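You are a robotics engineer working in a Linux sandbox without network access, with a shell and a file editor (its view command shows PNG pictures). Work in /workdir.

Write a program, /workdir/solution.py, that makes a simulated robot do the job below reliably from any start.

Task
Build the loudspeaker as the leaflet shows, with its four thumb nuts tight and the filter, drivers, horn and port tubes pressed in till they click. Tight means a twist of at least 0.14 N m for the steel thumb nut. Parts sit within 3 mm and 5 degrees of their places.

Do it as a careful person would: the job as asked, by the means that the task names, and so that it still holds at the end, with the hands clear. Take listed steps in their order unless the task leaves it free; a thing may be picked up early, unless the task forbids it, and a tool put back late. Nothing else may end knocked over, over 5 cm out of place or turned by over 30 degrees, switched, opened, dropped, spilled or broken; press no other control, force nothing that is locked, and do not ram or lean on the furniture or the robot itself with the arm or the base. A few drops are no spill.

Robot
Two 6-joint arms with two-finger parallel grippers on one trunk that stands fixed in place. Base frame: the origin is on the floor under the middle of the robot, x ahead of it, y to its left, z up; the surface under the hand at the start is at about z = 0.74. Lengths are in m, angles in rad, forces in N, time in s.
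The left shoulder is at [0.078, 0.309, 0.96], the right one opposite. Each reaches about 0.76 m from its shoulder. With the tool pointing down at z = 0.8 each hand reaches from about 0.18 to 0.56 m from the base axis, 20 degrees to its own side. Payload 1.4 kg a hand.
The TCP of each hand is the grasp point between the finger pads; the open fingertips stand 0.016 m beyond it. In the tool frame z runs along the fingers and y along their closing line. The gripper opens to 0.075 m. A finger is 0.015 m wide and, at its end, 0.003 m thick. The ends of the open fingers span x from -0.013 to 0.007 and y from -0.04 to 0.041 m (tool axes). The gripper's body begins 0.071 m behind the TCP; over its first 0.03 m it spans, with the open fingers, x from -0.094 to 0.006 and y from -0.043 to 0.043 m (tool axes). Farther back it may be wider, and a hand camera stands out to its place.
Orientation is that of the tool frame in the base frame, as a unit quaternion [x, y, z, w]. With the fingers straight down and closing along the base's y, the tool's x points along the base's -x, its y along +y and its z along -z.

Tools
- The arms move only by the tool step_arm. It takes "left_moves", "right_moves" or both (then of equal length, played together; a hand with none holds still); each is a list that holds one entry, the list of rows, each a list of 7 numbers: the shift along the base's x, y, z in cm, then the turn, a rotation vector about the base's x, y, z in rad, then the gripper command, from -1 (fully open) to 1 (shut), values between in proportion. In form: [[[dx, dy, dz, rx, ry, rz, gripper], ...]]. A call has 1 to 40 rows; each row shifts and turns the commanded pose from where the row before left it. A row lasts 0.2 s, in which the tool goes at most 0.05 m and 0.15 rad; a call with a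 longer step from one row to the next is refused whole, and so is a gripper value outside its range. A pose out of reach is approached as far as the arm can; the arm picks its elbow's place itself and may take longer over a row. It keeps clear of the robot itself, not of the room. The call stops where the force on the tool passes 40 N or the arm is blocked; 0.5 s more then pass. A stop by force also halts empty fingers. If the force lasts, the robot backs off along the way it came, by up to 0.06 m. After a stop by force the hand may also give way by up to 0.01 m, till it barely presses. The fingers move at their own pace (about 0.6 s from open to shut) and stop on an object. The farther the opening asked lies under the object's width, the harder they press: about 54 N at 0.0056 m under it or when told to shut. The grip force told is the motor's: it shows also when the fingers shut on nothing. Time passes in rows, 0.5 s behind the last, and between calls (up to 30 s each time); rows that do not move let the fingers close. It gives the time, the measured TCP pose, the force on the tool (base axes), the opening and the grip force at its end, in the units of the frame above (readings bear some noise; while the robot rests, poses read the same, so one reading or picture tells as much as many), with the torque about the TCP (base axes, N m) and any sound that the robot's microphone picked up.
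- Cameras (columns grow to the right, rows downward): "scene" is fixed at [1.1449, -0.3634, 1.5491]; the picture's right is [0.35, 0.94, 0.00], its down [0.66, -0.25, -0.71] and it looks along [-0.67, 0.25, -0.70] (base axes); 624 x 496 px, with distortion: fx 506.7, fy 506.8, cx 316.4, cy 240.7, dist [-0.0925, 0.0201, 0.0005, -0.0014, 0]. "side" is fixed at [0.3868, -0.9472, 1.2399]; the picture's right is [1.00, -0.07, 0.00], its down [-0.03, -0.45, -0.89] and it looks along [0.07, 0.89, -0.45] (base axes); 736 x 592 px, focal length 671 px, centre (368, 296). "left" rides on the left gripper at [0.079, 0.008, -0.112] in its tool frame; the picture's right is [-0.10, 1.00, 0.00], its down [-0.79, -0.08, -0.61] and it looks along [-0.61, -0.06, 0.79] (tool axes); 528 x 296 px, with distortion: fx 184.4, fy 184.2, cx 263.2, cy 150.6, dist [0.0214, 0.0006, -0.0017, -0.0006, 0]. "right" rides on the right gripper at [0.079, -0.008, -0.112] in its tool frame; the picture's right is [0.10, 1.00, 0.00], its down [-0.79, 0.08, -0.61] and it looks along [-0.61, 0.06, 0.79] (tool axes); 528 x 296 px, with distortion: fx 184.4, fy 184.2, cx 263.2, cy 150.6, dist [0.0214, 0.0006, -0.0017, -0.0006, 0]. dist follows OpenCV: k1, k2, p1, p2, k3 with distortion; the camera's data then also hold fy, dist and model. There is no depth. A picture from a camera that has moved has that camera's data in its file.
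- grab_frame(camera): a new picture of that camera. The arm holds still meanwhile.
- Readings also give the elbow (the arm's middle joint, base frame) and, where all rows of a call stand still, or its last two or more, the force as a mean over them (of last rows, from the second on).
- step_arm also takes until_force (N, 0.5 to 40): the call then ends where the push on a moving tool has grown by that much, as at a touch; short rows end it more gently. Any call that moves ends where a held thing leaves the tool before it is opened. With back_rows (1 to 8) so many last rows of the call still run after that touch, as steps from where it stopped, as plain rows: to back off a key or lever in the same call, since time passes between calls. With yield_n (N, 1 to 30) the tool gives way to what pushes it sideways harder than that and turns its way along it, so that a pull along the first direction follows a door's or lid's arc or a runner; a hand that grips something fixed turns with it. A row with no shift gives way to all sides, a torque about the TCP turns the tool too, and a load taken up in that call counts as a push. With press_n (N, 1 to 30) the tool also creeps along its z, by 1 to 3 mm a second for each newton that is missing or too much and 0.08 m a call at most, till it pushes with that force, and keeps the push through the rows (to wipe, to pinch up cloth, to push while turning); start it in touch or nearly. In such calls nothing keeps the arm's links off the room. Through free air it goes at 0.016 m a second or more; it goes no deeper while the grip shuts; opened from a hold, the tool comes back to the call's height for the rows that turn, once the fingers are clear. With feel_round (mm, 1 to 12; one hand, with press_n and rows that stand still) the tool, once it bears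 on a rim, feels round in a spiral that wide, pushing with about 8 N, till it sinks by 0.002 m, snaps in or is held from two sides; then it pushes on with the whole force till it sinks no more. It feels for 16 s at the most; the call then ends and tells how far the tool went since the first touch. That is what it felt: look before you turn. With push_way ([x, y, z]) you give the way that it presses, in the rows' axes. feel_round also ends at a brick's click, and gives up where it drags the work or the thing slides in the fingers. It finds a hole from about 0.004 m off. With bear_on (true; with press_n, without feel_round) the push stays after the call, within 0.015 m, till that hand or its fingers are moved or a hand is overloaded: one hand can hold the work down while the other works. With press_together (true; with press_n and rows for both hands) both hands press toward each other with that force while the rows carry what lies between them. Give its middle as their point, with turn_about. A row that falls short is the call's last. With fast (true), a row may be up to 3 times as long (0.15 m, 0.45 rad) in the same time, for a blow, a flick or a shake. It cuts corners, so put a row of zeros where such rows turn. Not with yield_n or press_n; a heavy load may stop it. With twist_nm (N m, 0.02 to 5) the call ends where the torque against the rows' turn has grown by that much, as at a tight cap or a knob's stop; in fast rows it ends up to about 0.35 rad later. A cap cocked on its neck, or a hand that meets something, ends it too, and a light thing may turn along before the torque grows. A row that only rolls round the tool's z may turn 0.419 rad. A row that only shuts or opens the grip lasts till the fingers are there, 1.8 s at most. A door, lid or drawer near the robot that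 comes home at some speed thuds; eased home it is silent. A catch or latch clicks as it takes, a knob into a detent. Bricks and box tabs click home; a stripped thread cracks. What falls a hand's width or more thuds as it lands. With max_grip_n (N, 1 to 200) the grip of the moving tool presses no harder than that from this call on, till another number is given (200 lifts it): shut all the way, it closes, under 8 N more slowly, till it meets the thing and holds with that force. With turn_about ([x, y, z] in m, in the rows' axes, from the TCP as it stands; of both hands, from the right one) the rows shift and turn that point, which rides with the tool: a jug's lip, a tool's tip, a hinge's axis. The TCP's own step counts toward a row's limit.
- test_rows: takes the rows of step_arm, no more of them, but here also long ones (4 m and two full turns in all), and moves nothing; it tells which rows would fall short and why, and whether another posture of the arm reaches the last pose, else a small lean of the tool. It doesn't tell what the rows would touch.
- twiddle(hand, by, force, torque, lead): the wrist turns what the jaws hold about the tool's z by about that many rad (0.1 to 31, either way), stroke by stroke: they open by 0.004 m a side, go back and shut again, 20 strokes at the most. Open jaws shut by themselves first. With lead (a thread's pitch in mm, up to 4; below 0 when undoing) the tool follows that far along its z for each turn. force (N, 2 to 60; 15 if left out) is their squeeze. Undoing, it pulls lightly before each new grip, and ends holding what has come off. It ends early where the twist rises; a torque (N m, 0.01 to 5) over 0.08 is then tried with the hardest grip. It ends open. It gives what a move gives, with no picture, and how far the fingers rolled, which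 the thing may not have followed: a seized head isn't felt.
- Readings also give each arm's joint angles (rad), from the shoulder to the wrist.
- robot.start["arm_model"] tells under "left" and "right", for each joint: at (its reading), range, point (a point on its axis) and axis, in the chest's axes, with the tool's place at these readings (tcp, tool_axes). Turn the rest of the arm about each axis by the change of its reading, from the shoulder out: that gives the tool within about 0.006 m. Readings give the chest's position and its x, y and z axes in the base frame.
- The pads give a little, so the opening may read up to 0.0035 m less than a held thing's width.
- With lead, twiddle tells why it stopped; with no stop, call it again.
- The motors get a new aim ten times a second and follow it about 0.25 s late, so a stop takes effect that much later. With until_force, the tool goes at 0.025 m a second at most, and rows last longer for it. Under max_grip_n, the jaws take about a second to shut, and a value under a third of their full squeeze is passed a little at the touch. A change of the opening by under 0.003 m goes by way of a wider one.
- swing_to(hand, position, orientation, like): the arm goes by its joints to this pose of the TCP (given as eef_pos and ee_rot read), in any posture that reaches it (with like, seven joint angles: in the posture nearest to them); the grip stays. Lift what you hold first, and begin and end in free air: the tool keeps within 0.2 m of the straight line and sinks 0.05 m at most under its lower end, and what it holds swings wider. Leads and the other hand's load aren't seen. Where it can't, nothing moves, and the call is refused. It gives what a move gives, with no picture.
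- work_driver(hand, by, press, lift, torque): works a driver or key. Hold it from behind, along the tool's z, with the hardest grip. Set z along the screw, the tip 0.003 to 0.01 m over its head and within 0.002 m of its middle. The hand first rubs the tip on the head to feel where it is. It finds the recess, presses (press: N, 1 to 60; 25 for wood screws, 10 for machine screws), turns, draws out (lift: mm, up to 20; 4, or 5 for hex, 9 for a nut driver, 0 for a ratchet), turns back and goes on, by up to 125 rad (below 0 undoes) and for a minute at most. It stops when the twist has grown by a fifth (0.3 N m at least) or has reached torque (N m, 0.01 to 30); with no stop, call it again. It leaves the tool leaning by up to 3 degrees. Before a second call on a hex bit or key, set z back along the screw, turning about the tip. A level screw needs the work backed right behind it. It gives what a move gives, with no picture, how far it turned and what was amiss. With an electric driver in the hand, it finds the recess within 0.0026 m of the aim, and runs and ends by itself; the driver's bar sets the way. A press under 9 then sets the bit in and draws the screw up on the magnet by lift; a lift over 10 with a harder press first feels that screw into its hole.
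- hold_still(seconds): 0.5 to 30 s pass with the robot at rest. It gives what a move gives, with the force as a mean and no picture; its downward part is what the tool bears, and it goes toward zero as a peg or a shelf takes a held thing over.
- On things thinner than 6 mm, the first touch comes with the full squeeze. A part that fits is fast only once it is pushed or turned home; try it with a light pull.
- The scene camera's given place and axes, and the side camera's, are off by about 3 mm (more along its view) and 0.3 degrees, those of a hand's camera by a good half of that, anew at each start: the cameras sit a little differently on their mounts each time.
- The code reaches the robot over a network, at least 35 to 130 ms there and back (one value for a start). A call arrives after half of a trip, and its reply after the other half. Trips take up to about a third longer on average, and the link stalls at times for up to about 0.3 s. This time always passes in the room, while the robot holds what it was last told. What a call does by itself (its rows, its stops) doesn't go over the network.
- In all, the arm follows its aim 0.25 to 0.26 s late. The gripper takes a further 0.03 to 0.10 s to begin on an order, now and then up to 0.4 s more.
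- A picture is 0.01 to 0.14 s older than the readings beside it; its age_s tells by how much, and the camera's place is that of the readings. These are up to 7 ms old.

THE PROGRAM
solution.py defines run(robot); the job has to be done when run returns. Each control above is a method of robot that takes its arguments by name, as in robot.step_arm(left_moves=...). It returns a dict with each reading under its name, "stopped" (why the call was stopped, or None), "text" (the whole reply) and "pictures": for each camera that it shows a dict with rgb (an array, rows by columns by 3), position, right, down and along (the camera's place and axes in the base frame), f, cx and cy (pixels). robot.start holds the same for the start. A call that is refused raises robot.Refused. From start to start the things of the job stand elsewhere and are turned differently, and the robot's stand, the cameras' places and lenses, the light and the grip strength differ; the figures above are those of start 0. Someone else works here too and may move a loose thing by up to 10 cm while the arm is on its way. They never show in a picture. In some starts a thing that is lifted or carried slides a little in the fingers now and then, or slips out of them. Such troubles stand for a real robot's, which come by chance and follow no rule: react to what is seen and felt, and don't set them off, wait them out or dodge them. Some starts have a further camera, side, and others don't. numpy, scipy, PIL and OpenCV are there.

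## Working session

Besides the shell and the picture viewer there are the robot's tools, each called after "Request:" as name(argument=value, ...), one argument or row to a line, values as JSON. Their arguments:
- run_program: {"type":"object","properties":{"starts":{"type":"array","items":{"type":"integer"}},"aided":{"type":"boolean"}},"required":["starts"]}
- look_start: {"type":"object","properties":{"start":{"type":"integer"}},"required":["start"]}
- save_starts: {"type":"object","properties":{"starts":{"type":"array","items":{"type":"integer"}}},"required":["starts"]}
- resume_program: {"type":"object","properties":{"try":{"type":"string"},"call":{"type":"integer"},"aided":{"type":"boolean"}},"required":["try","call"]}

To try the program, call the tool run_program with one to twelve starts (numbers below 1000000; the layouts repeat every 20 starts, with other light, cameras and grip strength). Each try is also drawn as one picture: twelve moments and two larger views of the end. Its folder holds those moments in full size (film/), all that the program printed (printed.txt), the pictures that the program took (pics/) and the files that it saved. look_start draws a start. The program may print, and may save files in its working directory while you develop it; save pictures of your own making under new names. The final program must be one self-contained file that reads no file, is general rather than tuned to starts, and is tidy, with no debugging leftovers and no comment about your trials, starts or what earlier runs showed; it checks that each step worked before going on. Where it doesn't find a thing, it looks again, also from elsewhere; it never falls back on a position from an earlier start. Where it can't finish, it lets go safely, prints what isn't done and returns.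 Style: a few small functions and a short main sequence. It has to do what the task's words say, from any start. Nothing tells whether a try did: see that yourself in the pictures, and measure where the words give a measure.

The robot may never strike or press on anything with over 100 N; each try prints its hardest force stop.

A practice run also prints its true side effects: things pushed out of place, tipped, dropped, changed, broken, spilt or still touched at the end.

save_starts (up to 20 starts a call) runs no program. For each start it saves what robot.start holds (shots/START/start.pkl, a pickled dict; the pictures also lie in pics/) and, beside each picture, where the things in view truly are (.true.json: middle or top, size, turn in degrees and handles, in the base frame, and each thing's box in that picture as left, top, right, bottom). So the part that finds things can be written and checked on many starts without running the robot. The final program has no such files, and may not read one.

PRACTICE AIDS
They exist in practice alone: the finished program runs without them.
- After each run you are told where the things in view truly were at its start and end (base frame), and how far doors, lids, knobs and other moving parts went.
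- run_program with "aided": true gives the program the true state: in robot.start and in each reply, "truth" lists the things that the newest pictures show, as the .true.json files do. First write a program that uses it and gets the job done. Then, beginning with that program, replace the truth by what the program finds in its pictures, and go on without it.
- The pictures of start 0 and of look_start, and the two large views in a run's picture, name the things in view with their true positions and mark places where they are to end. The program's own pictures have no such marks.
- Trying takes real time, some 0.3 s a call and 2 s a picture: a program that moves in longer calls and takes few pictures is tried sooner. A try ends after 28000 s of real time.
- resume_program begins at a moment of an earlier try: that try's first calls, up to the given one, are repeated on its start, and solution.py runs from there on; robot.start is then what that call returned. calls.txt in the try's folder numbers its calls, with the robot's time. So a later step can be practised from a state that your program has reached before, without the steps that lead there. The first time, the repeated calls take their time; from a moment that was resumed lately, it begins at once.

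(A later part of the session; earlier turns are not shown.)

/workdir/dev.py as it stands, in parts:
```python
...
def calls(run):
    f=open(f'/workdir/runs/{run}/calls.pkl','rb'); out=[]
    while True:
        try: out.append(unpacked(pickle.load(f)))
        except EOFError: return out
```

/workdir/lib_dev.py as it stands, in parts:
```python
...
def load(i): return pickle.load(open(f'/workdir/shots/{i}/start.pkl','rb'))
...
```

```bash
cd /workdir; for d in runs/028_*; do echo "== $d"; grep -h "TAKE pad\|SET pad\|TROUBLE\|CRASH\|TRACE" $d/log.txt | cut -c1-150; grep -B6 "SET pad" $d/log.txt | grep "let go" | cut -c1-120; done
```

```text
== runs/028_start100
#123 t=188 TAKE pad right worth 0.87 lean 12 drop 0 [488.7 -369.7 748.2]
#140 t=224 TAKE pad right worth 0.35 lean 43 drop 6 [402.3 -2.7 773.3]
#168 t=271 SET pad seen [-1.2 1.0 -0.0 0.5] T[-1.5 1.2 0.0 1.0 0.0] 
#168 t=271 TAKE pad right worth 0.84 lean 12 drop 0 [564.2 -369.5 748.0]
#192 t=312 SET pad seen [-0.7 -0.3 0.0 0.3] T[-0.7 0.7 0.0 0.0 0.0] 
  #161 let go at [1.2 0.6 8.0] T[0.5 1.3 7.0 1.0 1.0] w48.5 F[-0.2 -0.2 0.2] Mz-0.03
  #186 let go at [-0.5 -0.0 -0.2] T[-0.7 0.7 0.0 0.0 0.0] w49.1 F[-3.1 -0.1 0.7] Mz0.00
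== runs/028_start84
#183 t=281 TAKE pad right worth 0.87 lean 12 drop 0 [485.3 -368.1 748.1]
#200 t=318 TAKE pad left worth 0.83 lean 31 drop 0 [382.7 -8.9 773.1]
#222 t=353 SET pad seen [0.1 0.6 0.0 0.2] T[0.3 0.4 0.0 0.0 0.0] 
#222 t=353 TAKE pad right worth 0.27 lean 18 drop 5 [560.8 -367.8 748.0]
#242 t=397 SET pad seen [0.9 -0.7 -0.2 0.1] T[0.7 -0.5 0.0 0.0 0.0] 
  #216 let go at [-0.3 0.1 1.2] T[0.4 1.4 0.0 0.0 1.0] w48.9 F[-2.3 1.1 2.4] Mz-0.03
  #236 let go at [0.8 0.1 4.0] T[-0.3 -0.4 3.0 0.0 4.0] w48.6 F[1.5 0.2 0.0] Mz0.00
== runs/028_start90
#134 t=216 TAKE pad right worth 0.87 lean 12 drop 0 [484.9 -368.4 748.2]
#151 t=252 TAKE pad left worth 0.75 lean 31 drop 0 [388.7 -2.0 773.2]
#176 t=291 SET pad seen [-0.3 -2.1 0.4 0.1] T[0.5 -2.1 0.0 0.0 0.0] 
#176 t=291 TAKE pad right worth 0.19 lean 18 drop 5 [560.3 -368.8 748.0]
#196 t=336 SET pad seen [1.4 1.2 0.1 -0.0] T[2.5 1.6 0.0 0.0 0.0] 
  #170 let go at [-0.1 -1.0 0.3] T[-0.5 -1.9 1.0 0.0 0.0] w49.0 F[-8.3 3.3 1.0] Mz0.04
  #190 let go at [-0.1 0.7 3.7] T[0.4 0.9 2.0 0.0 3.0] w48.9 F[0.4 0.0 0.0] Mz-0.03
== runs/028_start91
#137 t=226 TAKE pad right worth 0.88 lean 12 drop 0 [480.8 -368.9 748.2]
#159 t=266 TAKE pad right worth 0.58 lean 40 drop 3 [377.7 1.4 773.1]
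#181 t=303 SET pad seen [-0.4 0.9 -0.1 0.1] T[0.7 0.5 0.0 0.0 0.0] 
#181 t=303 TAKE pad right worth 0.84 lean 12 drop 0 [556.5 -369.3 748.0]
#210 t=347 SET pad seen [1.4 -0.2 -0.0 0.0] T[1.3 -0.3 0.0 0.0 0.0] 
  #174 let go at [-0.2 0.5 4.4] T[0.7 0.5 4.0 0.0 0.0] w48.8 F[-1.1 -1.2 1.5] Mz0.02
  #204 let go at [0.7 1.3 -0.7] T[1.3 -0.3 0.0 0.0 0.0] w48.7 F[-5.1 -1.9 1.5] Mz0.06
== runs/028_start95
#96 t=150 TROUBLE dev.Trouble: the brace is not in the fingers < check_grip < follow < lift < draw_out < move_part < fit_part
#149 t=251 TAKE pad right worth 0.88 lean 12 drop 0 [482.6 -363.2 748.1]
#164 t=285 TAKE pad left worth 0.83 lean 31 drop 0 [387.1 1.2 773.1]
#188 t=322 SET pad seen [-0.5 1.2 0.1 -0.0] T[1.1 1.7 0.0 -1.0 0.0] 
#188 t=322 TAKE pad right worth 0.30 lean 18 drop 5 [558.1 -359.7 748.0]
#216 t=373 SET pad seen [-1.3 -1.3 -0.1 -0.1] T[-2.1 -1.5 0.0 -1.0 0.0] 
  #182 let go at [-0.4 0.9 -0.1] T[0.1 1.8 0.0 0.0 1.0] w48.7 F[-1.0 -0.8 0.5] Mz0.05
  #210 let go at [0.1 -1.1 5.7] T[-1.0 -0.7 4.0 -1.0 5.0] w48.7 F[-0.1 0.2 1.0] Mz-0.01
== runs/028_start97
#124 t=198 TAKE pad right worth 0.88 lean 12 drop 0 [484.5 -365.9 748.1]
#142 t=238 TAKE pad left worth 0.66 lean 37 drop 0 [380.2 3.4 773.1]
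#162 t=273 SET pad seen [0.9 -0.2 0.1 0.2] T[1.3 0.1 0.0 0.0 0.0] 
#162 t=273 TAKE pad right worth 0.84 lean 12 drop 0 [556.9 -362.5 748.1]
#181 t=309 SET pad seen [-0.3 0.6 -0.0 -0.2] T[-0.3 0.9 0.0 0.0 0.0] 
  #156 let go at [0.4 -0.6 0.3] T[2.3 0.1 0.0 0.0 0.0] w48.6 F[3.1 -0.4 -0.1] Mz0.04
  #175 let go at [-0.5 0.7 -0.1] T[-0.3 0.9 0.0 0.0 1.0] w48.9 F[1.4 0.5 0.2] Mz0.02
== runs/028_start98
#126 t=189 TAKE pad right worth 0.88 lean 12 drop 0 [485.3 -366.5 748.1]
#133 t=201 TROUBLE dev.Trouble: the pad is not where it was < sight < grasp < move_part < fit_part
#138 t=210 TAKE pad right worth 0.88 lean 18 drop 0 [466.5 -447.5 747.8]
#154 t=243 TAKE pad right worth 0.41 lean 43 drop 6 [382.0 -0.5 773.0]
#174 t=278 SET pad seen [0.4 -1.0 -0.0 -0.4] T[0.2 -1.2 0.0 0.0 0.0] 
#174 t=278 TAKE pad right worth 0.84 lean 12 drop 0 [560.4 -365.4 748.0]
#196 t=316 SET pad seen [0.5 -1.0 -0.1 0.0] T[1.1 -1.7 0.0 0.0 0.0] 
  #167 let go at [-0.6 0.1 4.9] T[0.2 -1.2 4.0 0.0 0.0] w48.8 F[-3.6 -2.1 0.2] Mz0.03
  #190 let go at [0.1 -0.4 -0.5] T[1.1 -1.7 0.0 0.0 0.0] w49.1 F[2.4 0.1 0.6] Mz0.01
== runs/028_start99
#155 t=282 TROUBLE dev.Trouble: the brace does not go in < set_in < move_part < fit_part
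#204 t=350 TAKE pad right worth 0.87 lean 12 drop 0 [480.5 -365.8 748.0]
#221 t=390 TAKE pad left worth 0.39 lean 40 drop 0 [378.5 -60.5 773.2]
#253 t=439 TROUBLE dev.Trouble: the cabinet is not where it was < sight < set_in < move_part < fit_part
#263 t=464 TAKE pad left worth 0.13 lean 18 drop 4 [538.9 40.2 752.5]
#284 t=503 SET pad seen [0.9 -0.1 0.2 -0.2] T[1.3 0.1 0.0 -1.0 0.0] 
#284 t=503 TAKE pad right worth 0.84 lean 12 drop 0 [556.2 -364.4 747.9]
#308 t=542 SET pad seen [-0.6 -0.6 -0.1 -0.1] T[-1.3 -1.1 0.0 0.0 0.0] 
  #278 let go at [0.7 -0.2 2.0] T[1.3 0.1 1.0 -1.0 2.0] w48.7 F[-4.0 1.8 0.2] Mz0.04
  #302 let go at [-0.6 0.0 -0.5] T[-1.3 -1.1 0.0 0.0 1.0] w49.0 F[5.0 1.6 2.0] Mz0.01
```

```bash
cd /workdir; grep -n -B12 -A14 "TROUBLE" runs/028_start95/log.txt | cut -c1-170; python3 - <<'E'
from dev import *
for run,rng in (('028_start95',range(91,98)),):
    C=calls(run)
    for i in rng:
        n,k,r=C[i]
        if n=='step_arm':
            rows=np.array(k['right_moves'][0])
            print(run,i,len(rows),'sum',rows[:,:3].sum(0)*10,{a:b for a,b in k.items() if 'moves' not in a},'pos',np.array(r['right_eef_pos'])*1e3,'w',r['right_gripper_width'],'g',r['right_grip_force'],'F',r['right_contact_force'],str(r['stopped'])[:20],r.get('heard'),[(np.array(t['centre'])*1e3).round().tolist()+[t['tilt']] for t in r.get('truth') or [] if ('brace' in t['name'] or 'pad' in t['name']) and t['centre'][1]<-.3])
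        else: print(run,i,n)
E
```

```text
77-    #83 r0.5 f0.5 [-0.3 -1.1 -0.1] T[0.2 0.1 0.0 0.0 1.0] w5.9 F[-0.7 0.0 0.7] Mz-0.03
78-  #83 let go at [-0.3 -1.1 -0.1] T[0.2 0.1 0.0 0.0 1.0] w5.9 F[-0.7 0.0 0.7] Mz-0.03
79-  #87 look r 0.83/856  [0.1 -0.0 -0.1 -0.1 -0.0 0.1] bra 0.83/77
80-#87 t=133 SET brace seen [0.2 -0.6 -0.0 0.1] T[0.1 -0.9 0.0 0.0 0.0] 
81-== checkpoint 2 at call 87 t=133.8
82-#87 t=133 TAKE brace right worth 0.36 lean 27 drop 0 [673.0 -403.0 747.9]
83-  opening brace 11.0
84-  #89 look r 0.82/324  [1.8 -0.3 1.5 -0.0 -0.5 -0.1] bra 0.80/143
85-  #91 look r 0.78/350  [0.7 0.5 -0.1 0.0 0.0 0.0] bra 0.74/159
86-  #93 taken [-0.4 -0.2 0.0] w6.7 F[-2.3 0.7 1.5] Mz0.03 tilt 0
87-  #96 t=150.8 step_arm {} stopped=stopped in row 8 (right hand): the held thing left the tool; the commanded pose is now the measured one | stopped in row 8 (right han
88-PRINT Trying again: the brace is not in the fingers.
89:#96 t=150 TROUBLE dev.Trouble: the brace is not in the fingers < check_grip < follow < lift < draw_out < move_part < fit_part
90-  #96 let go at [-305.7 -73.5 42.6] T[-295.7 -67.6 -4.0 85.0 0.0] w0.2 F[0.9 0.4 -0.4] Mz-0.01
91-  STRAY right tray [-1.4 4.8 1.9]
92-  STRAY pad [-6.7 5.0 3.1]
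93-  #100 look r 0.80/851  [0.1 -0.4 -0.6 0.0 -0.0 -0.0] 
94-  #102 look r 0.66/202  [0.0 -0.7 -0.0 -0.0 0.0 -0.2] 
95-  guess 0.83 [666.7 -392.8 747.9]
96-#102 t=160 FOUND brace [666.7 -392.8 747.9] was [671.5 -402.7 794.7] true [663.0 -394.0 748.0 0.0]
97-#102 t=160 TAKE brace right worth 0.42 lean 27 drop 0 [666.7 -392.8 747.9]
98-  opening brace 11.0
99-  STRAY pad [-8.0 2.9 2.2]
100-  #104 look r 0.79/360  [0.6 0.1 1.6 0.0 -0.3 0.1] bra 0.79/144
101-  #106 look r 0.80/357  [0.1 0.7 0.1 0.1 -0.0 0.2] bra 0.77/159
102-  #107 taken [0.4 0.2 0.1] w6.4 F[-6.1 0.4 0.7] Mz0.01 tilt 13
103-  #110 drawn w5.1 F[-0.4 0.1 -0.4] Mz0.02 22
028_start95 91 grab_frame
028_start95 92 2 sum [ 2.7  1.  10.2] {} pos [ 663.2 -397.8  814.7] w 0.0275 g 0.1 F [10.9, -0.8, -1.9] None None [[561.0, -367.0, 758.0, 0], [669.0, -403.0, 780.0, 0], [485.0, -367.0, 758.0, 0]]
028_start95 93 1 sum [0. 0. 0.] {'max_grip_n': 10} pos [ 662.2 -398.1  819.6] w 0.0067 g 23.3 F [-2.3, 0.7, 1.5] None None [[561.0, -367.0, 758.0, 0], [669.0, -403.0, 780.0, 0], [485.0, -367.0, 758.0, 0]]
028_start95 94 6 sum [-25.4  -3.5   9.1] {} pos [ 644.1 -397.7  823.1] w 0.0058 g 11.2 F [4.3, -1.0, -0.5] None None [[557.0, -365.0, 758.0, 0], [658.0, -400.0, 783.0, 13], [481.0, -366.0, 758.0, 0]]
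028_start95 95 1 sum [0. 0. 0.] {'max_grip_n': 200} pos [ 637.1 -398.5  823.8] w 0.0047 g 55.8 F [0.7, 0.9, 1.5] None None [[557.0, -365.0, 758.0, 0], [654.0, -400.0, 785.0, 21], [481.0, -366.0, 758.0, 0]]
028_start95 96 8 sum [-0.9  0.2 35.6] {} pos [ 636.2 -398.3  855.5] w 0.0002 g 43.0 F [0.9, 0.4, -0.4] stopped in row 8 (ri None [[554.0, -361.0, 758.0, 0], [663.0, -394.0, 780.0, 0], [478.0, -364.0, 758.0, 0]]
028_start95 97 1 sum [0. 0. 0.] {'max_grip_n': 200} pos [ 636.2 -398.5  855.6] w 0.011 g 0.0 F [-3.3, 1.1, 0.0] None None [[554.0, -361.0, 758.0, 0], [663.0, -394.0, 780.0, 0], [478.0, -364.0, 758.0, 0]]
```

```bash
cd /workdir; awk '/checkpoint 2/{p=1} /checkpoint 4/{p=0} p' runs/028_start99/log.txt | cut -c1-135 | grep -v opening | head -150
```

```text
== checkpoint 2 at call 94 t=151.1
#94 t=151 TAKE brace right worth 0.40 lean 31 drop 0 [663.9 -400.9 747.9]
  #96 look r 0.79/362  [3.4 -2.9 0.3 -0.3 -0.7 -0.5] bra 0.81/145
  #98 look r 0.79/374  [1.4 -1.6 0.6 0.0 -0.1 -0.1] bra 0.79/153
  #100 taken [0.6 1.3 0.1] w8.7 F[-0.1 -0.2 0.7] Mz0.02 tilt 3
  #103 drawn w5.0 F[0.0 -1.0 -1.2] Mz0.01 21
  #105 look r 0.80/1507  [1.6 -1.4 0.2 -0.2 -0.1 0.3] 
    #108 r1.0 f1.5 [-39.8 180.6 21.0] T[-38.3 183.6 22.0 5.0 1.0] w5.2 F[0.1 1.4 1.7] Mz-0.03
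    #109 r1.0 f1.5 [-38.4 175.9 19.3] T[-36.9 179.7 21.0 5.0 1.0] w5.2 F[-2.0 0.0 2.0] Mz-0.01
    #110 r1.0 f1.5 [-37.6 174.1 19.1] T[-36.7 177.7 21.0 5.0 0.0] w5.2 F[-1.0 0.5 4.0] Mz-0.04
  #113 squared [0.1 0.0 -1.3 -0.0 0.5 0.0] w4.7 F[-0.4 0.6 0.2] Mz0.00 0
  #115 look r 0.79/748  [0.5 0.5 -0.2 -0.2 -0.2 0.4] cab 0.80/612
  #115 held 0.79/119 [1.8 -0.6 1.1 0.4 0.1 0.0] vs grasp [1.8 1.1 0.1]
  #117 look r 0.80/754  [0.6 -0.1 0.2 0.1 -0.1 0.1] cab 0.81/624
  #117 held 0.74/118 [-0.1 0.3 -0.0 -0.2 -0.1 -0.2] vs grasp [1.6 1.1 -0.0]
  #118 lined [0.4 -0.4 69.7] cab [-0.4 0.4 69.7] T[-2.5 4.0 72.0 -1.0 0.0]
    #119 r0.5 f0.5 [-1.0 0.8 64.0] T[-1.5 4.1 66.0 -1.0 0.0] w4.7 F[4.3 1.5 3.6] Mz0.01
    #120 r0.5 f0.5 [0.7 1.4 63.3] T[-1.5 4.1 66.0 0.0 0.0] w4.7 F[-4.4 -1.9 3.2] Mz0.02
    #121 r2.0 f1.5 [-1.4 2.3 63.5] T[-1.7 6.1 66.0 0.0 0.0] w4.7 F[-4.6 -2.3 1.2] Mz-0.02
    #122 r2.7 f1.5 [-2.2 3.0 63.3] T[-2.7 6.0 66.0 0.0 0.0] w4.7 F[-1.5 0.3 2.1] Mz-0.07
    #123 r3.6 f1.5 [-0.2 4.0 63.0] T[0.2 7.3 65.0 0.0 1.0] w4.7 F[-3.5 -1.0 1.7] Mz0.00
    #124 r4.9 f1.5 [-0.3 3.8 62.8] T[-0.7 7.2 65.0 0.0 1.0] w4.7 F[-3.8 -1.4 2.1] Mz-0.01
    #125 r6.6 f1.5 [-1.7 5.3 62.6] T[-1.9 9.1 65.0 0.0 1.0] w4.7 F[-9.3 -3.1 -0.1] Mz-0.06
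    #126 r9.0 f1.5 [-2.9 5.6 62.6] T[-2.9 9.0 65.0 0.0 2.0] w4.7 F[-5.0 -0.9 0.5] Mz-0.03
    #127 r12.1 f1.5 [-7.1 6.8 62.7] T[-7.1 10.6 65.0 0.0 1.0] w4.7 F[-3.9 -1.0 1.6] Mz-0.05
  #129 look r 0.80/719  [1.0 -0.9 0.1 -0.2 -0.1 0.0] cab 0.81/584
  #129 held 0.77/118 [-1.3 0.1 -0.5 -0.1 -0.3 0.2] vs grasp [0.4 0.5 -0.3]
  #131 look r 0.80/749  [0.1 0.2 0.0 0.0 0.0 0.1] cab 0.81/615
  #131 held 0.78/118 [1.1 -0.1 0.3 0.1 0.5 0.1] vs grasp [1.5 0.8 0.1]
  #132 lined [1.2 -0.5 68.9] cab [-1.2 0.5 68.9] T[-0.5 4.2 71.0 0.0 0.0]
    #133 r0.5 f0.5 [-1.3 0.9 63.4] T[-0.6 5.2 66.0 0.0 0.0] w4.7 F[-9.8 -4.2 -0.9] Mz-0.01
    #134 r0.5 f0.5 [-0.8 0.6 63.6] T[-0.6 5.2 66.0 0.0 0.0] w4.7 F[2.5 1.2 6.2] Mz-0.08
    #135 r2.0 f1.5 [-2.6 2.3 63.2] T[-1.7 6.1 65.0 0.0 1.0] w4.7 F[-3.2 -0.5 0.6] Mz-0.06
    #136 r2.7 f1.5 [-2.2 2.1 63.1] T[-1.7 6.1 65.0 0.0 1.0] w4.7 F[-3.5 -1.3 0.3] Mz-0.06
    #137 r3.6 f1.5 [-2.5 2.2 62.9] T[-1.7 6.1 65.0 0.0 1.0] w4.7 F[-4.1 -1.5 -0.1] Mz-0.01
    #138 r4.9 f1.5 [-1.7 3.2 63.0] T[-0.7 7.2 65.0 0.0 1.0] w4.7 F[-9.1 -3.0 -0.3] Mz-0.07
    #139 r6.6 f1.5 [-3.2 4.6 62.8] T[-2.8 8.0 64.0 0.0 1.0] w4.7 F[-3.3 -1.2 0.4] Mz0.01
    #140 r9.0 f1.5 [-5.3 5.8 62.8] T[-5.0 9.8 64.0 1.0 1.0] w4.7 F[-4.5 -0.2 1.2] Mz-0.03
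    #141 r12.1 f1.5 [-11.2 4.3 62.3] T[-10.9 8.3 64.0 0.0 1.0] w4.7 F[-10.9 -4.4 0.4] Mz-0.10
  #143 look r 0.79/724  [0.8 -0.4 -0.1 -0.2 -0.1 0.1] cab 0.80/590
  #143 held 0.75/117 [0.5 0.2 -0.1 -0.2 0.3 -0.2] vs grasp [2.0 0.6 0.5]
  #145 look r 0.80/748  [0.4 -0.0 0.2 0.0 -0.1 0.0] cab 0.81/616
  #145 held 0.76/118 [-0.0 -0.1 0.0 0.1 -0.0 0.1] vs grasp [2.0 0.7 0.5]
  #145 lined [1.0 -1.0 68.6] cab [-1.0 1.0 68.6] T[-1.5 4.1 70.0 0.0 0.0]
    #146 r0.5 f0.5 [0.2 0.1 64.1] T[1.5 4.4 66.0 0.0 0.0] w4.7 F[2.4 2.1 2.5] Mz-0.02
    #147 r0.5 f0.5 [0.6 -0.1 63.9] T[1.5 4.4 66.0 1.0 0.0] w4.7 F[4.8 2.5 5.3] Mz-0.05
    #148 r2.0 f1.5 [-0.4 2.4 63.5] T[0.3 6.3 65.0 0.0 1.0] w4.7 F[5.2 2.3 0.0] Mz-0.06
    #149 r2.7 f1.5 [-0.6 3.3 63.4] T[-0.7 7.2 65.0 0.0 1.0] w4.7 F[1.9 0.5 1.5] Mz0.02
    #150 r3.6 f1.5 [-1.1 4.0 63.3] T[-0.8 8.2 65.0 0.0 1.0] w4.7 F[2.5 0.5 0.6] Mz0.05
    #151 r4.9 f1.5 [-2.7 4.0 62.9] T[-1.8 8.1 65.0 0.0 1.0] w4.7 F[-9.8 -4.5 -0.7] Mz-0.02
    #152 r6.6 f1.5 [-2.5 5.3 62.6] T[-1.9 9.1 64.0 1.0 1.0] w4.7 F[-7.9 -3.0 -1.0] Mz-0.04
    #153 r9.0 f1.5 [-6.4 -1.7 62.8] T[-6.3 1.7 65.0 0.0 1.0] w4.7 F[-4.3 -2.4 0.1] Mz-0.01
    #154 r12.1 f1.5 [-8.2 5.8 62.5] T[-8.0 9.6 64.0 0.0 1.0] w4.7 F[-3.7 -1.0 0.4] Mz-0.03
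PRINT Trying again: the brace does not go in.
#155 t=282 TROUBLE dev.Trouble: the brace does not go in < set_in < move_part < fit_part
  #157 look r 0.81/1533  [1.6 -1.3 0.1 -0.1 -0.2 0.2] 
  #157 held 0.78/116 [-1.4 -0.3 -0.1 0.2 -0.8 0.1] vs grasp [0.6 0.6 -0.4]
  #158 lined [-1.1 0.2 25.8] cab [-33.0 175.6 46.6] T[-32.9 180.0 46.0 6.0 1.0]
  #159 let go at [-32.6 174.6 21.0] T[-32.8 178.0 21.0 5.0 1.0] w4.7 F[0.3 -0.3 1.9] Mz0.06
  #162 look r 0.81/1691  [0.6 -0.9 0.1 -0.1 -0.0 0.2] bra 0.77/145
  #164 look r 0.81/817  [0.4 -0.6 0.6 -0.3 -0.0 0.1] 
  #166 look r 0.82/1718  [0.8 -1.4 0.1 -0.2 -0.1 0.1] 
  guess 0.81 [375.1 -117.8 773.2]
#166 t=297 FOUND brace [375.1 -117.8 773.2] was [376.2 -118.2 773.1] true [380.0 -117.0 773.0 0.0]
#166 t=297 TAKE brace right worth 0.89 lean 27 drop 0 [375.1 -117.8 773.2]
  #168 look r 0.82/1726  [1.2 -0.7 0.0 -0.0 -0.1 0.1] bra 0.76/148
  #170 look r 0.83/1644  [0.8 -0.5 -0.2 -0.1 0.0 0.0] bra 0.81/160
  #172 taken [0.1 -0.1 0.3] w5.2 F[0.6 -0.3 -0.5] Mz0.00 tilt 0
  #175 drawn w5.2 F[-0.9 0.3 -1.0] Mz-0.01 1
  #177 look r 0.82/1531  [0.6 -0.3 -0.0 0.0 -0.0 0.1] 
    #180 r1.0 f1.5 [-36.5 176.6 23.4] T[-35.8 177.8 21.0 5.0 1.0] w5.2 F[-5.5 -0.6 3.3] Mz-0.13
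    #181 r1.0 f1.5 [-34.8 174.2 22.3] T[-35.5 174.8 21.0 5.0 1.0] w5.2 F[-0.3 1.7 6.2] Mz-0.09
    #182 r1.0 f1.5 [-35.0 174.1 22.4] T[-35.5 174.8 21.0 5.0 0.0] w5.2 F[1.4 2.2 6.2] Mz-0.04
  #185 squared [3.6 0.0 -1.5 0.0 0.8 -0.0] w4.4 F[-0.7 -0.8 0.8] Mz0.00 0
  #187 look r 0.79/779  [-0.0 0.9 0.5 -0.0 -0.2 0.3] cab 0.80/635
  #187 held 0.78/119 [0.1 -0.7 0.3 0.3 -0.2 0.1] vs grasp [0.1 0.3 -0.2]
  #189 look r 0.79/788  [0.3 0.3 -0.5 -0.0 -0.0 0.1] cab 0.80/651
  #189 held 0.77/119 [0.0 0.0 0.0 -0.0 0.0 0.0] vs grasp [0.1 0.4 -0.2]
  #190 lined [0.3 0.0 67.4] cab [-0.3 -0.0 67.4] T[-0.2 1.2 68.0 0.0 0.0]
    #191 r0.5 f0.5 [-0.8 -0.6 58.7] T[-1.2 1.1 59.0 0.0 0.0] w4.4 F[1.6 0.7 0.4] Mz-0.05
    #192 r0.5 f0.5 [-0.4 0.5 48.4] T[-1.2 1.1 49.0 0.0 0.0] w4.4 F[-9.7 -4.1 -2.3] Mz0.04
    #193 r0.5 f0.5 [-0.8 -0.1 39.5] T[-0.2 1.2 40.0 0.0 0.0] w4.4 F[-10.4 -4.2 -2.3] Mz-0.09
    #195 r0.5 f0.5 [-1.0 -0.5 33.4] T[-0.2 1.2 34.0 0.0 0.0] w5.5 F[4.1 1.9 1.6] Mz-0.02
    #196 r0.5 f0.5 [-0.7 -0.3 25.9] T[-0.2 1.2 27.0 0.0 0.0] w5.5 F[0.0 0.8 0.0] Mz0.00
    #197 r0.5 f0.5 [-0.6 -0.2 17.3] T[-0.2 1.2 18.0 0.0 0.0] w5.5 F[-2.1 -0.1 -0.2] Mz-0.02
    #198 r0.5 f0.5 [-0.5 -0.2 9.7] T[-0.2 1.2 10.0 0.0 0.0] w5.5 F[7.2 2.5 1.0] Mz-0.04
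    #199 r0.5 f0.5 [-1.3 -0.1 2.4] T[-0.2 1.2 3.0 0.0 0.0] w5.5 F[-5.4 -2.1 2.1] Mz-0.05
    #200 r0.5 f0.5 [-1.0 0.0 -0.2] T[-0.2 1.2 1.0 0.0 0.0] w5.5 F[-1.2 0.0 -0.8] Mz-0.02
  #200 let go at [-1.0 0.0 -0.2] T[-0.2 1.2 1.0 0.0 0.0] w5.5 F[-1.2 0.0 -0.8] Mz-0.02
  #204 look r 0.81/820  [1.5 -0.3 0.2 0.1 -0.2 0.2] bra 0.82/118
#204 t=350 SET brace seen [-0.4 0.9 1.0 0.4] T[-0.2 1.2 0.0 0.0 0.0] 
== checkpoint 3 at call 204 t=350.9
#204 t=350 TAKE pad right worth 0.87 lean 12 drop 0 [480.5 -365.8 748.0]
  #206 look r 0.83/604  [6.0 -2.7 -1.2 -0.1 -0.2 -0.7] pad 0.84/169
  #208 look r 0.84/526  [2.2 -1.5 0.2 -0.0 0.0 -0.3] pad 0.85/156
  #209 taken [0.3 -0.4 -0.1] w49.0 F[-1.0 0.2 1.0] Mz-0.04 tilt 0
  #213 look r 0.85/484  [-0.4 -1.5 0.3 -0.3 -0.0 -0.1] 
  #213 held 0.80/123 [-0.0 -0.3 -0.4 0.1 -0.6 -0.3] vs grasp [-0.0 -0.4 -0.6]
  #215 lined [0.6 1.1 26.2] cab [-179.3 -111.8 47.0] T[-179.1 -112.6 46.0 5.0 1.0]
  #216 let go at [-178.8 -111.5 21.5] T[-179.2 -111.6 21.0 5.0 1.0] w49.0 F[0.4 -0.4 1.1] Mz0.02
  #221 look r 0.83/823  [-0.1 -0.3 0.3 -0.1 -0.1 0.1] pad 0.78/165
#221 t=390 TAKE pad left worth 0.39 lean 40 drop 0 [378.5 -60.5 773.2]
  #224 look l 0.75/738  [2.8 -2.0 -0.7 0.1 -0.1 0.2] pad 0.66/134
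  #226 look l 0.76/621  [0.4 -0.7 -0.0 0.1 0.2 -0.1] pad 0.69/110
  #227 taken [-1.0 -0.2 -0.1] w48.9 F[-1.0 1.3 1.3] Mz0.06 tilt 0
  #230 look l 0.58/592  [-5.7 1.0 -2.3 1.1 0.7 -0.6] cab 0.39/296
  #232 look l 0.66/603  [-0.1 -1.4 1.5 -0.6 -0.5 0.1] cab 0.58/288
  #232 held 0.61/84 [-0.7 0.3 -0.7 -0.1 0.2 -0.0] vs grasp [-0.7 -0.7 0.2]
  #234 look l 0.69/174  [-0.7 0.5 0.8 -0.1 0.2 0.0] cab 0.68/130
  #236 lined [0.4 1.0 6.1] cab [-0.4 -1.0 6.1] T[-1.0 -2.7 7.0 -1.0 0.0]
  #238 look l 0.69/65  [0.1 -0.4 1.0 0.0 -0.2 -0.1] 
  #242 let go at [0.5 -0.0 -0.5] T[-1.1 -1.7 0.0 0.0 0.0] w48.9 F[-5.2 0.9 1.4] Mz0.01
  #248 look l 0.49/1069 BAD(u0.76) [0.0 0.0 0.8 0.2 -0.4 0.2] cab 0.32/527 pad 0.36/158
  #250 look l 0.50/1065 BAD(u0.76) [0.0 -0.1 0.8 0.1 -0.4 0.2] cab 0.33/525 pad 0.36/159
  #252 look l 0.48/1066 BAD(u0.76) [-0.2 -0.0 0.8 0.2 -0.4 0.2] cab 0.32/524 pad 0.36/158
PRINT Trying again: the cabinet is not where it was.
#253 t=439 TROUBLE dev.Trouble: the cabinet is not where it was < sight < set_in < move_part < fit_part
  #256 look r 0.76/476  [0.2 -0.2 0.3 -0.1 -0.1 -0.1] 
  #258 look r 0.69/550  [1.1 -1.0 -0.3 -0.0 -0.1 0.2] lef 0.44/49
  guess 0.81 [540.0 -55.1 740.0]
#258 t=450 FOUND cabinet [540.0 -55.1 740.0] was [556.7 -68.8 740.5] true [546.0 -56.0 740.0 0.0]
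  #261 look l 0.75/905  [0.2 -0.3 -0.7 0.0 -0.1 0.2] rig 0.44/31
  #263 look l 0.78/1131  [-0.4 -0.1 -2.4 0.2 0.2 0.0] 
  guess 0.77 [538.9 40.2 752.5]
#263 t=464 FOUND pad [538.9 40.2 752.5] was [566.5 36.8 752.4] true [546.0 38.0 752.0 0.0]
#263 t=464 TAKE pad left worth 0.13 lean 18 drop 4 [538.9 40.2 752.5]
  #265 look l 0.79/616  [-1.8 -0.7 0.6 0.1 -0.1 -0.1] pad 0.84/135
  #267 look l 0.75/326  [0.6 0.2 1.3 0.1 -0.3 0.1] pad 0.78/70
  #271 taken [0.0 0.5 -0.0] w48.7 F[-2.5 0.4 0.4] Mz0.00 tilt 0
  #274 look l 0.77/556  [-0.7 -1.1 -0.0 -0.0 -0.1 -0.1] cab 0.73/271
  #274 held 0.70/104 [-0.4 0.0 0.6 -0.2 0.4 0.4] vs grasp [-0.4 0.6 0.4]
  #276 look l 0.77/325  [0.4 -0.2 1.5 -0.1 -0.2 0.2] cab 0.71/175
  #276 lined [-0.5 -0.7 4.1] cab [0.4 0.7 7.9] T[0.3 0.1 7.0 0.0 2.0]
  #278 look l 0.77/294  [0.5 1.1 0.5 0.1 -0.1 0.1] 
  #278 let go at [0.7 -0.2 2.0] T[1.3 0.1 1.0 -1.0 2.0] w48.7 F[-4.0 1.8 0.2] Mz0.04
  #284 look l 0.76/1127  [1.0 -0.7 -0.2 -0.0 -0.2 0.2] pad 0.82/160
#284 t=503 SET pad seen [0.9 -0.1 0.2 -0.2] T[1.3 0.1 0.0 -1.0 0.0] 
```

```bash
cd /workdir; python3 - <<'E'
from dev import *
C=calls('028_start99')
for i in range(226,254):
    n,k,r=C[i]
    if n=='step_arm':
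        h='left' if 'left_moves' in k else 'right'
        rows=np.array(k[h+'_moves'][0])
        print(i,h[0],len(rows),'sum',rows[:,:3].sum(0)*10,'pos',np.array(r[h+'_eef_pos'])*1e3,'w%.1f'%(1e3*r[h+'_gripper_width']),'F',r[h+'_contact_force'],'el %.2f'%r[h+'_joint angles'][3],r.get('heard') or '',[(np.array(t['centre'])*1e3).round().astype(int).tolist()+[t['yaw'],t['tilt']] for t in r.get('truth') or [] if ('cabinet' in t['name'] or 'pad' in t['name'] and t['centre'][1]>-.2)])
    else: print(i,n)
E
sed -n 1,40p runs/028_start99/log.txt | cut -c1-130
```

```text
226 grab_frame
227 l 1 sum [0. 0. 0.] pos [380.7 -54.9 807.7] w48.9 F [-1.0, 1.3, 1.3] el 1.86  [[563, -69, 787, -95.0, 0], [384, -60, 783, 90.0, 0]]
228 l 6 sum [ 0.6 -1.7 31.7] pos [378.9 -54.9 830.9] w48.9 F [-0.7, 0.1, -1.2] el 1.83  [[563, -69, 787, -95.0, 0], [383, -59, 805, 90.0, 1]]
229 l 18 sum [192.6 101.9  22.6] pos [566.   47.9 849.6] w48.9 F [-1.0, -0.5, -3.4] el 0.66  [[563, -69, 787, -95.0, 0], [550, 39, 818, 85.0, 3]]
230 grab_frame
231 l 2 sum [-0.8 -0.7  5.7] pos [572.   45.  866.8] w48.9 F [-3.2, 1.1, -0.2] el 0.61  [[563, -69, 787, -95.0, 0], [560, 36, 843, 85.0, 0]]
232 grab_frame
233 l 8 sum [ 14.9   0.3 -73.8] pos [585.4  44.4 793.1] w48.9 F [-11.6, 2.4, 0.9] el 0.63  [[563, -69, 787, -95.0, 0], [573, 35, 771, 85.0, 1]]
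234 grab_frame
235 l 2 sum [-2.  -3.3  2.9] pos [583.9  44.  790.1] w48.9 F [4.6, -1.5, -1.2] el 0.67  [[563, -69, 787, -95.0, 0], [574, 36, 767, 85.0, 1]]
236 l 2 sum [-4.4 -1.5 -2.3] pos [581.5  42.2 791.9] w48.9 F [10.9, -2.3, -1.6] el 0.67  [[563, -69, 787, -95.0, 0], [571, 34, 769, 84.0, 0]]
237 l 3 sum [  0.9   3.7 -12.4] pos [583.2  42.6 784.2] w48.9 F [4.2, -0.7, 1.6] el 0.67  [[563, -69, 787, -95.0, 0], [573, 33, 762, 85.0, 1]]
238 grab_frame
239 l 2 sum [ 0.4  3.2 14. ] pos [582.2  45.3 791.7] w48.9 F [9.1, -3.7, -1.5] el 0.65  [[563, -69, 787, -95.0, 0], [570, 35, 769, 85.0, 0]]
240 l 3 sum [ -1.   -0.3 -14.6] pos [579.9  45.6 783.7] w48.9 F [6.5, -2.1, 1.1] el 0.69  [[563, -69, 787, -95.0, 0], [569, 35, 762, 85.0, 0]]
241 l 2 sum [ 0.4 -0.6  7.7] pos [580.7  45.  790.3] w48.9 F [-5.2, 0.7, 1.4] el 0.68  [[563, -69, 787, -95.0, 0], [570, 35, 768, 85.0, 0]]
242 l 3 sum [ 0.5 -0.4 -7.8] pos [582.1  44.8 783.6] w48.9 F [-5.2, 0.9, 1.4] el 0.66  [[563, -69, 787, -95.0, 0], [571, 35, 762, 85.0, 0]]
243 l 1 sum [0. 0. 0.] pos [583.3  44.5 784.1] w55.1 F [3.4, -0.5, 1.4] el 0.67  [[563, -69, 788, -95.0, 0], [571, 35, 762, 85.0, 0]]
244 l 5 sum [ 1.5 -0.6 12.7] pos [582.8  43.6 784.4] w55.1 F [-14.2, 3.5, -2.1] el 0.67  [[563, -69, 787, -95.0, 0], [571, 35, 762, 85.0, 0]]
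245 l 6 sum [-0.3 -0.2  9.9] pos [583.8  44.4 785.4] w55.1 F [-5.8, 1.2, -5.3] el 0.65  [[563, -69, 787, -95.0, 0], [571, 35, 762, 85.0, 0]]
246 l 8 sum [-17.7  -7.4  78.1] pos [566.8  38.5 845.2] w55.2 F [-1.4, -0.4, -9.0] el 0.61  [[551, -70, 819, -94.0, 9], [557, 37, 810, 86.0, 9]]
247 l 10 sum [-12.4  20.3  34.7] pos [552.9  57.9 915. ] w57.9 F [7.5, -1.6, 0.3] el 0.79  [[546, -56, 787, -92.0, 0], [546, 38, 762, 90.0, 0]]
248 grab_frame
249 l 2 sum [-0.  -0.   5.9] pos [553.6  57.5 924.1] w57.9 F [-4.2, 2.9, -0.7] el 0.76  [[546, -56, 787, -92.0, 0], [546, 38, 762, 90.0, 0]]
250 grab_frame
251 l 2 sum [-0.  -0.   5.9] pos [553.3  57.4 928.6] w57.9 F [-4.2, 1.5, -0.9] el 0.72  [[546, -56, 787, -92.0, 0], [546, 38, 762, 90.0, 0]]
252 grab_frame
253 l 2 sum [-0.  -0.   5.9] pos [553.6  57.8 933.7] w57.9 F [-4.8, 1.7, -1.1] el 0.69  [[546, -56, 787, -92.0, 0], [546, 38, 762, 90.0, 0]]
  #4 look l 0.83/324  [1.5 8.1 5.7 1.7 3.5 2.6] 
  #6 look l 0.83/435  [-2.6 -5.9 -0.8 -0.6 0.3 0.5] 
  #8 look l 0.80/387  [-0.4 -1.3 0.4 0.0 -0.0 0.1] 
  #10 look l 0.79/351  [-0.2 0.1 -0.0 0.0 0.1 0.1] 
  #12 look l 0.82/266  [0.2 1.0 0.8 -0.1 -0.0 0.0] 
  #14 look l 0.80/353  [-0.0 -0.0 -0.2 0.0 -0.0 -0.1] 
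  #17 look r 0.84/328  [-2.8 -1.9 2.6 -2.0 -0.9 2.9] 
  #19 look r 0.82/441  [-1.2 0.1 -1.2 0.3 0.1 0.1] 
  #21 look r 0.83/397  [-0.3 0.4 -0.2 0.1 -0.0 -0.0] 
  #23 look r 0.81/323  [0.3 -0.2 -0.5 -0.0 -0.0 -0.1] 
  #25 look r 0.81/253  [-0.1 -0.7 0.4 0.0 -0.0 -0.0] 
  #27 look r 0.81/374  [-0.3 -0.0 -0.5 0.1 0.0 0.1] 
#27 t=35 SURVEY
    cabinet 0.00 [554.2 -67.2 740.0 -4.9] [-8.8 1.8 -0.0]
    baffle 0.85 [375.4 -79.0 764.0 0.4] [-7.6 1.0 -0.0]
    left tray 0.75 [527.6 252.4 740.0 0.6] 
    driver 0.81 [534.3 206.7 748.0 1.1] [-10.7 1.7 -0.0]
    driver 0.84 [438.4 296.6 748.0 1.6] [-11.6 1.6 -0.0]
    driver 0.78 [534.1 297.3 748.0 1.2] [-10.9 2.3 -0.0]
    driver 0.81 [439.8 206.4 748.0 0.9] [-10.2 1.4 -0.0]
    horn 0.79 [633.9 252.3 748.0 0.2] [-11.1 2.3 0.0]
    port 0.72 [633.5 322.4 748.0 6.4] 
    port 0.73 [634.6 182.5 748.0 6.3] 
    right tray 0.70 [534.4 -401.5 740.0 0.4] 
    pad 0.81 [556.5 -365.9 748.0 0.5] [-6.5 2.1 0.0]
    pad 0.82 [480.2 -367.0 748.0 0.5] [-6.8 1.0 0.0]
    filter 0.85 [520.1 -467.5 748.0 0.4] [-4.9 1.5 0.0]
    brace 0.74 [617.4 -402.2 748.0 0.0] [-5.6 2.8 -0.0]
    brace 0.70 [663.7 -401.6 748.0 1.3] [-6.3 3.4 -0.0]
    nut 0.78 [412.9 -331.8 748.0 -7.1] [-6.1 1.2 0.0]
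    nut 0.76 [413.3 -380.0 748.0 -7.1] [-5.7 1.0 0.0]
    nut 0.73 [414.2 -476.5 748.0 -7.1] [-4.8 0.5 0.0]
    nut 0.67 [413.8 -428.0 748.0 -7.1] [-5.2 1.0 0.0]
== checkpoint 0 at call 27 t=35.1
#27 t=35 TAKE filter right worth 0.92 lean 23 drop 0 [520.1 -467.5 748.0]
  opening filter 6.6
  #29 look r 0.85/763  [0.2 0.4 0.3 -0.1 -0.1 0.0] fil 0.86/77
  #31 look r 0.82/589  [-0.2 -0.9 -0.3 0.0 0.0 -0.1] fil 0.79/68
  #34 taken [-0.5 0.9 -0.1] w35.3 F[2.9 -0.3 -0.3] Mz0.02 tilt 0
  #37 look r 0.82/786  [-1.4 -0.3 -1.0 -0.2 -0.0 0.1] cab 0.83/568
```

```bash
cd /workdir
cat > rel.py <<'E'
import sys,glob,pickle,numpy as np
from scipy.spatial.transform import Rotation as R
for d in sorted(sum((glob.glob('runs/%s_*'%r) for r in sys.argv[1:]),[])):
    try: f=open(d+'/calls.pkl','rb')
    except OSError: continue
    C=[]
    while True:
        try: n,k,r=pickle.load(f); r.pop('pictures',None); C.append((n,k,r))
        except Exception: break
    out=[]
    for i in range(2,len(C)-2):
        n,k,r=C[i]
        if n!='step_arm' or 'max_grip_n' not in k: continue
        h='left' if 'left_moves' in k else 'right'; cmd=(1-k[h+'_moves'][0][-1][6])/2*75
        p=next((c[2] for c in C[i-1::-1] if h+'_gripper_width' in c[2]))
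        if not(.047<p[h+'_gripper_width']<.0503 and cmd>52 and r[h+'_eef_pos'][2]<.81 and r[h+'_eef_pos'][0]>.48): continue
        lean=np.degrees(np.arccos(-R.from_quat(r[h+'_ee_rot']).as_matrix()[2,2]))
        if lean>26: out.append('%s%.0f cmd%.1f w%.1f g%.0f'%(h[0],lean,cmd,r[h+'_gripper_width']*1e3,r[h+'_grip_force']))
    print(d[5:],' | '.join(out))
E
python3 rel.py 019 020 023 028 | cut -c1-250
```

```text
019_start64 l31 cmd53.8 w53.7 g0 | r31 cmd53.8 w54.0 g0
019_start70 l29 cmd53.8 w53.8 g0
019_start71 r41 cmd53.8 w53.6 g0
019_start75 l33 cmd53.8 w53.5 g0
019_start77 l39 cmd53.8 w53.7 g0
019_start78 r41 cmd53.8 w53.5 g0
019_start79 l34 cmd53.8 w53.7 g0
019_start80 r36 cmd53.8 w53.6 g0
020_start101 l34 cmd53.8 w53.8 g0
020_start102 r39 cmd53.8 w53.8 g0 | l38 cmd53.8 w53.6 g0
020_start103 l38 cmd53.8 w54.1 g0 | l28 cmd53.8 w53.7 g0
020_start105 l42 cmd53.8 w53.6 g0 | r33 cmd53.8 w53.5 g0
020_start106 r42 cmd53.8 w53.7 g0
020_start107 l31 cmd53.8 w53.7 g0
020_start108 l33 cmd53.8 w54.0 g0
020_start109 l32 cmd53.8 w53.4 g0
023_start23 l39 cmd53.8 w56.0 g0 | l39 cmd53.8 w53.6 g0
023_start24 l32 cmd53.8 w53.8 g0
023_start30 l29 cmd53.8 w54.0 g0 | l29 cmd53.8 w53.9 g0 | l30 cmd60.3 w60.8 g0 | l29 cmd53.8 w53.8 g0 | l29 cmd53.8 w53.7 g0 | l29 cmd53.8 w53.7 g0
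023_start31 r41 cmd53.8 w53.7 g0 | r42 cmd53.8 w53.9 g0 | r41 cmd53.8 w53.5 g0 | r42 cmd53.8 w54.0 g0 | r42 cmd53.8 w54.3 g0 | r42 cmd53.8 w54.4 g0
023_start33 l34 cmd53.8 w51.8 g0 | l34 cmd53.8 w53.7 g0 | l34 cmd53.8 w53.7 g0 | l34 cmd53.8 w53.7 g0 | l34 cmd53.8 w51.7 g0 | l34 cmd53.8 w53.6 g0
023_start35 
023_start38 r40 cmd53.8 w53.8 g0 | r40 cmd53.8 w53.8 g0
023_start39 l34 cmd53.8 w53.6 g0
028_start100 r44 cmd53.8 w54.1 g0
028_start84 l30 cmd54.8 w54.6 g0
028_start90 l29 cmd54.8 w54.9 g0
028_start91 r44 cmd54.8 w55.0 g0
028_start95 l32 cmd53.8 w54.0 g0
028_start97 l38 cmd53.8 w53.6 g0
028_start98 r43 cmd56.7 w55.4 g0
028_start99 l42 cmd57.6 w55.1 g0
```

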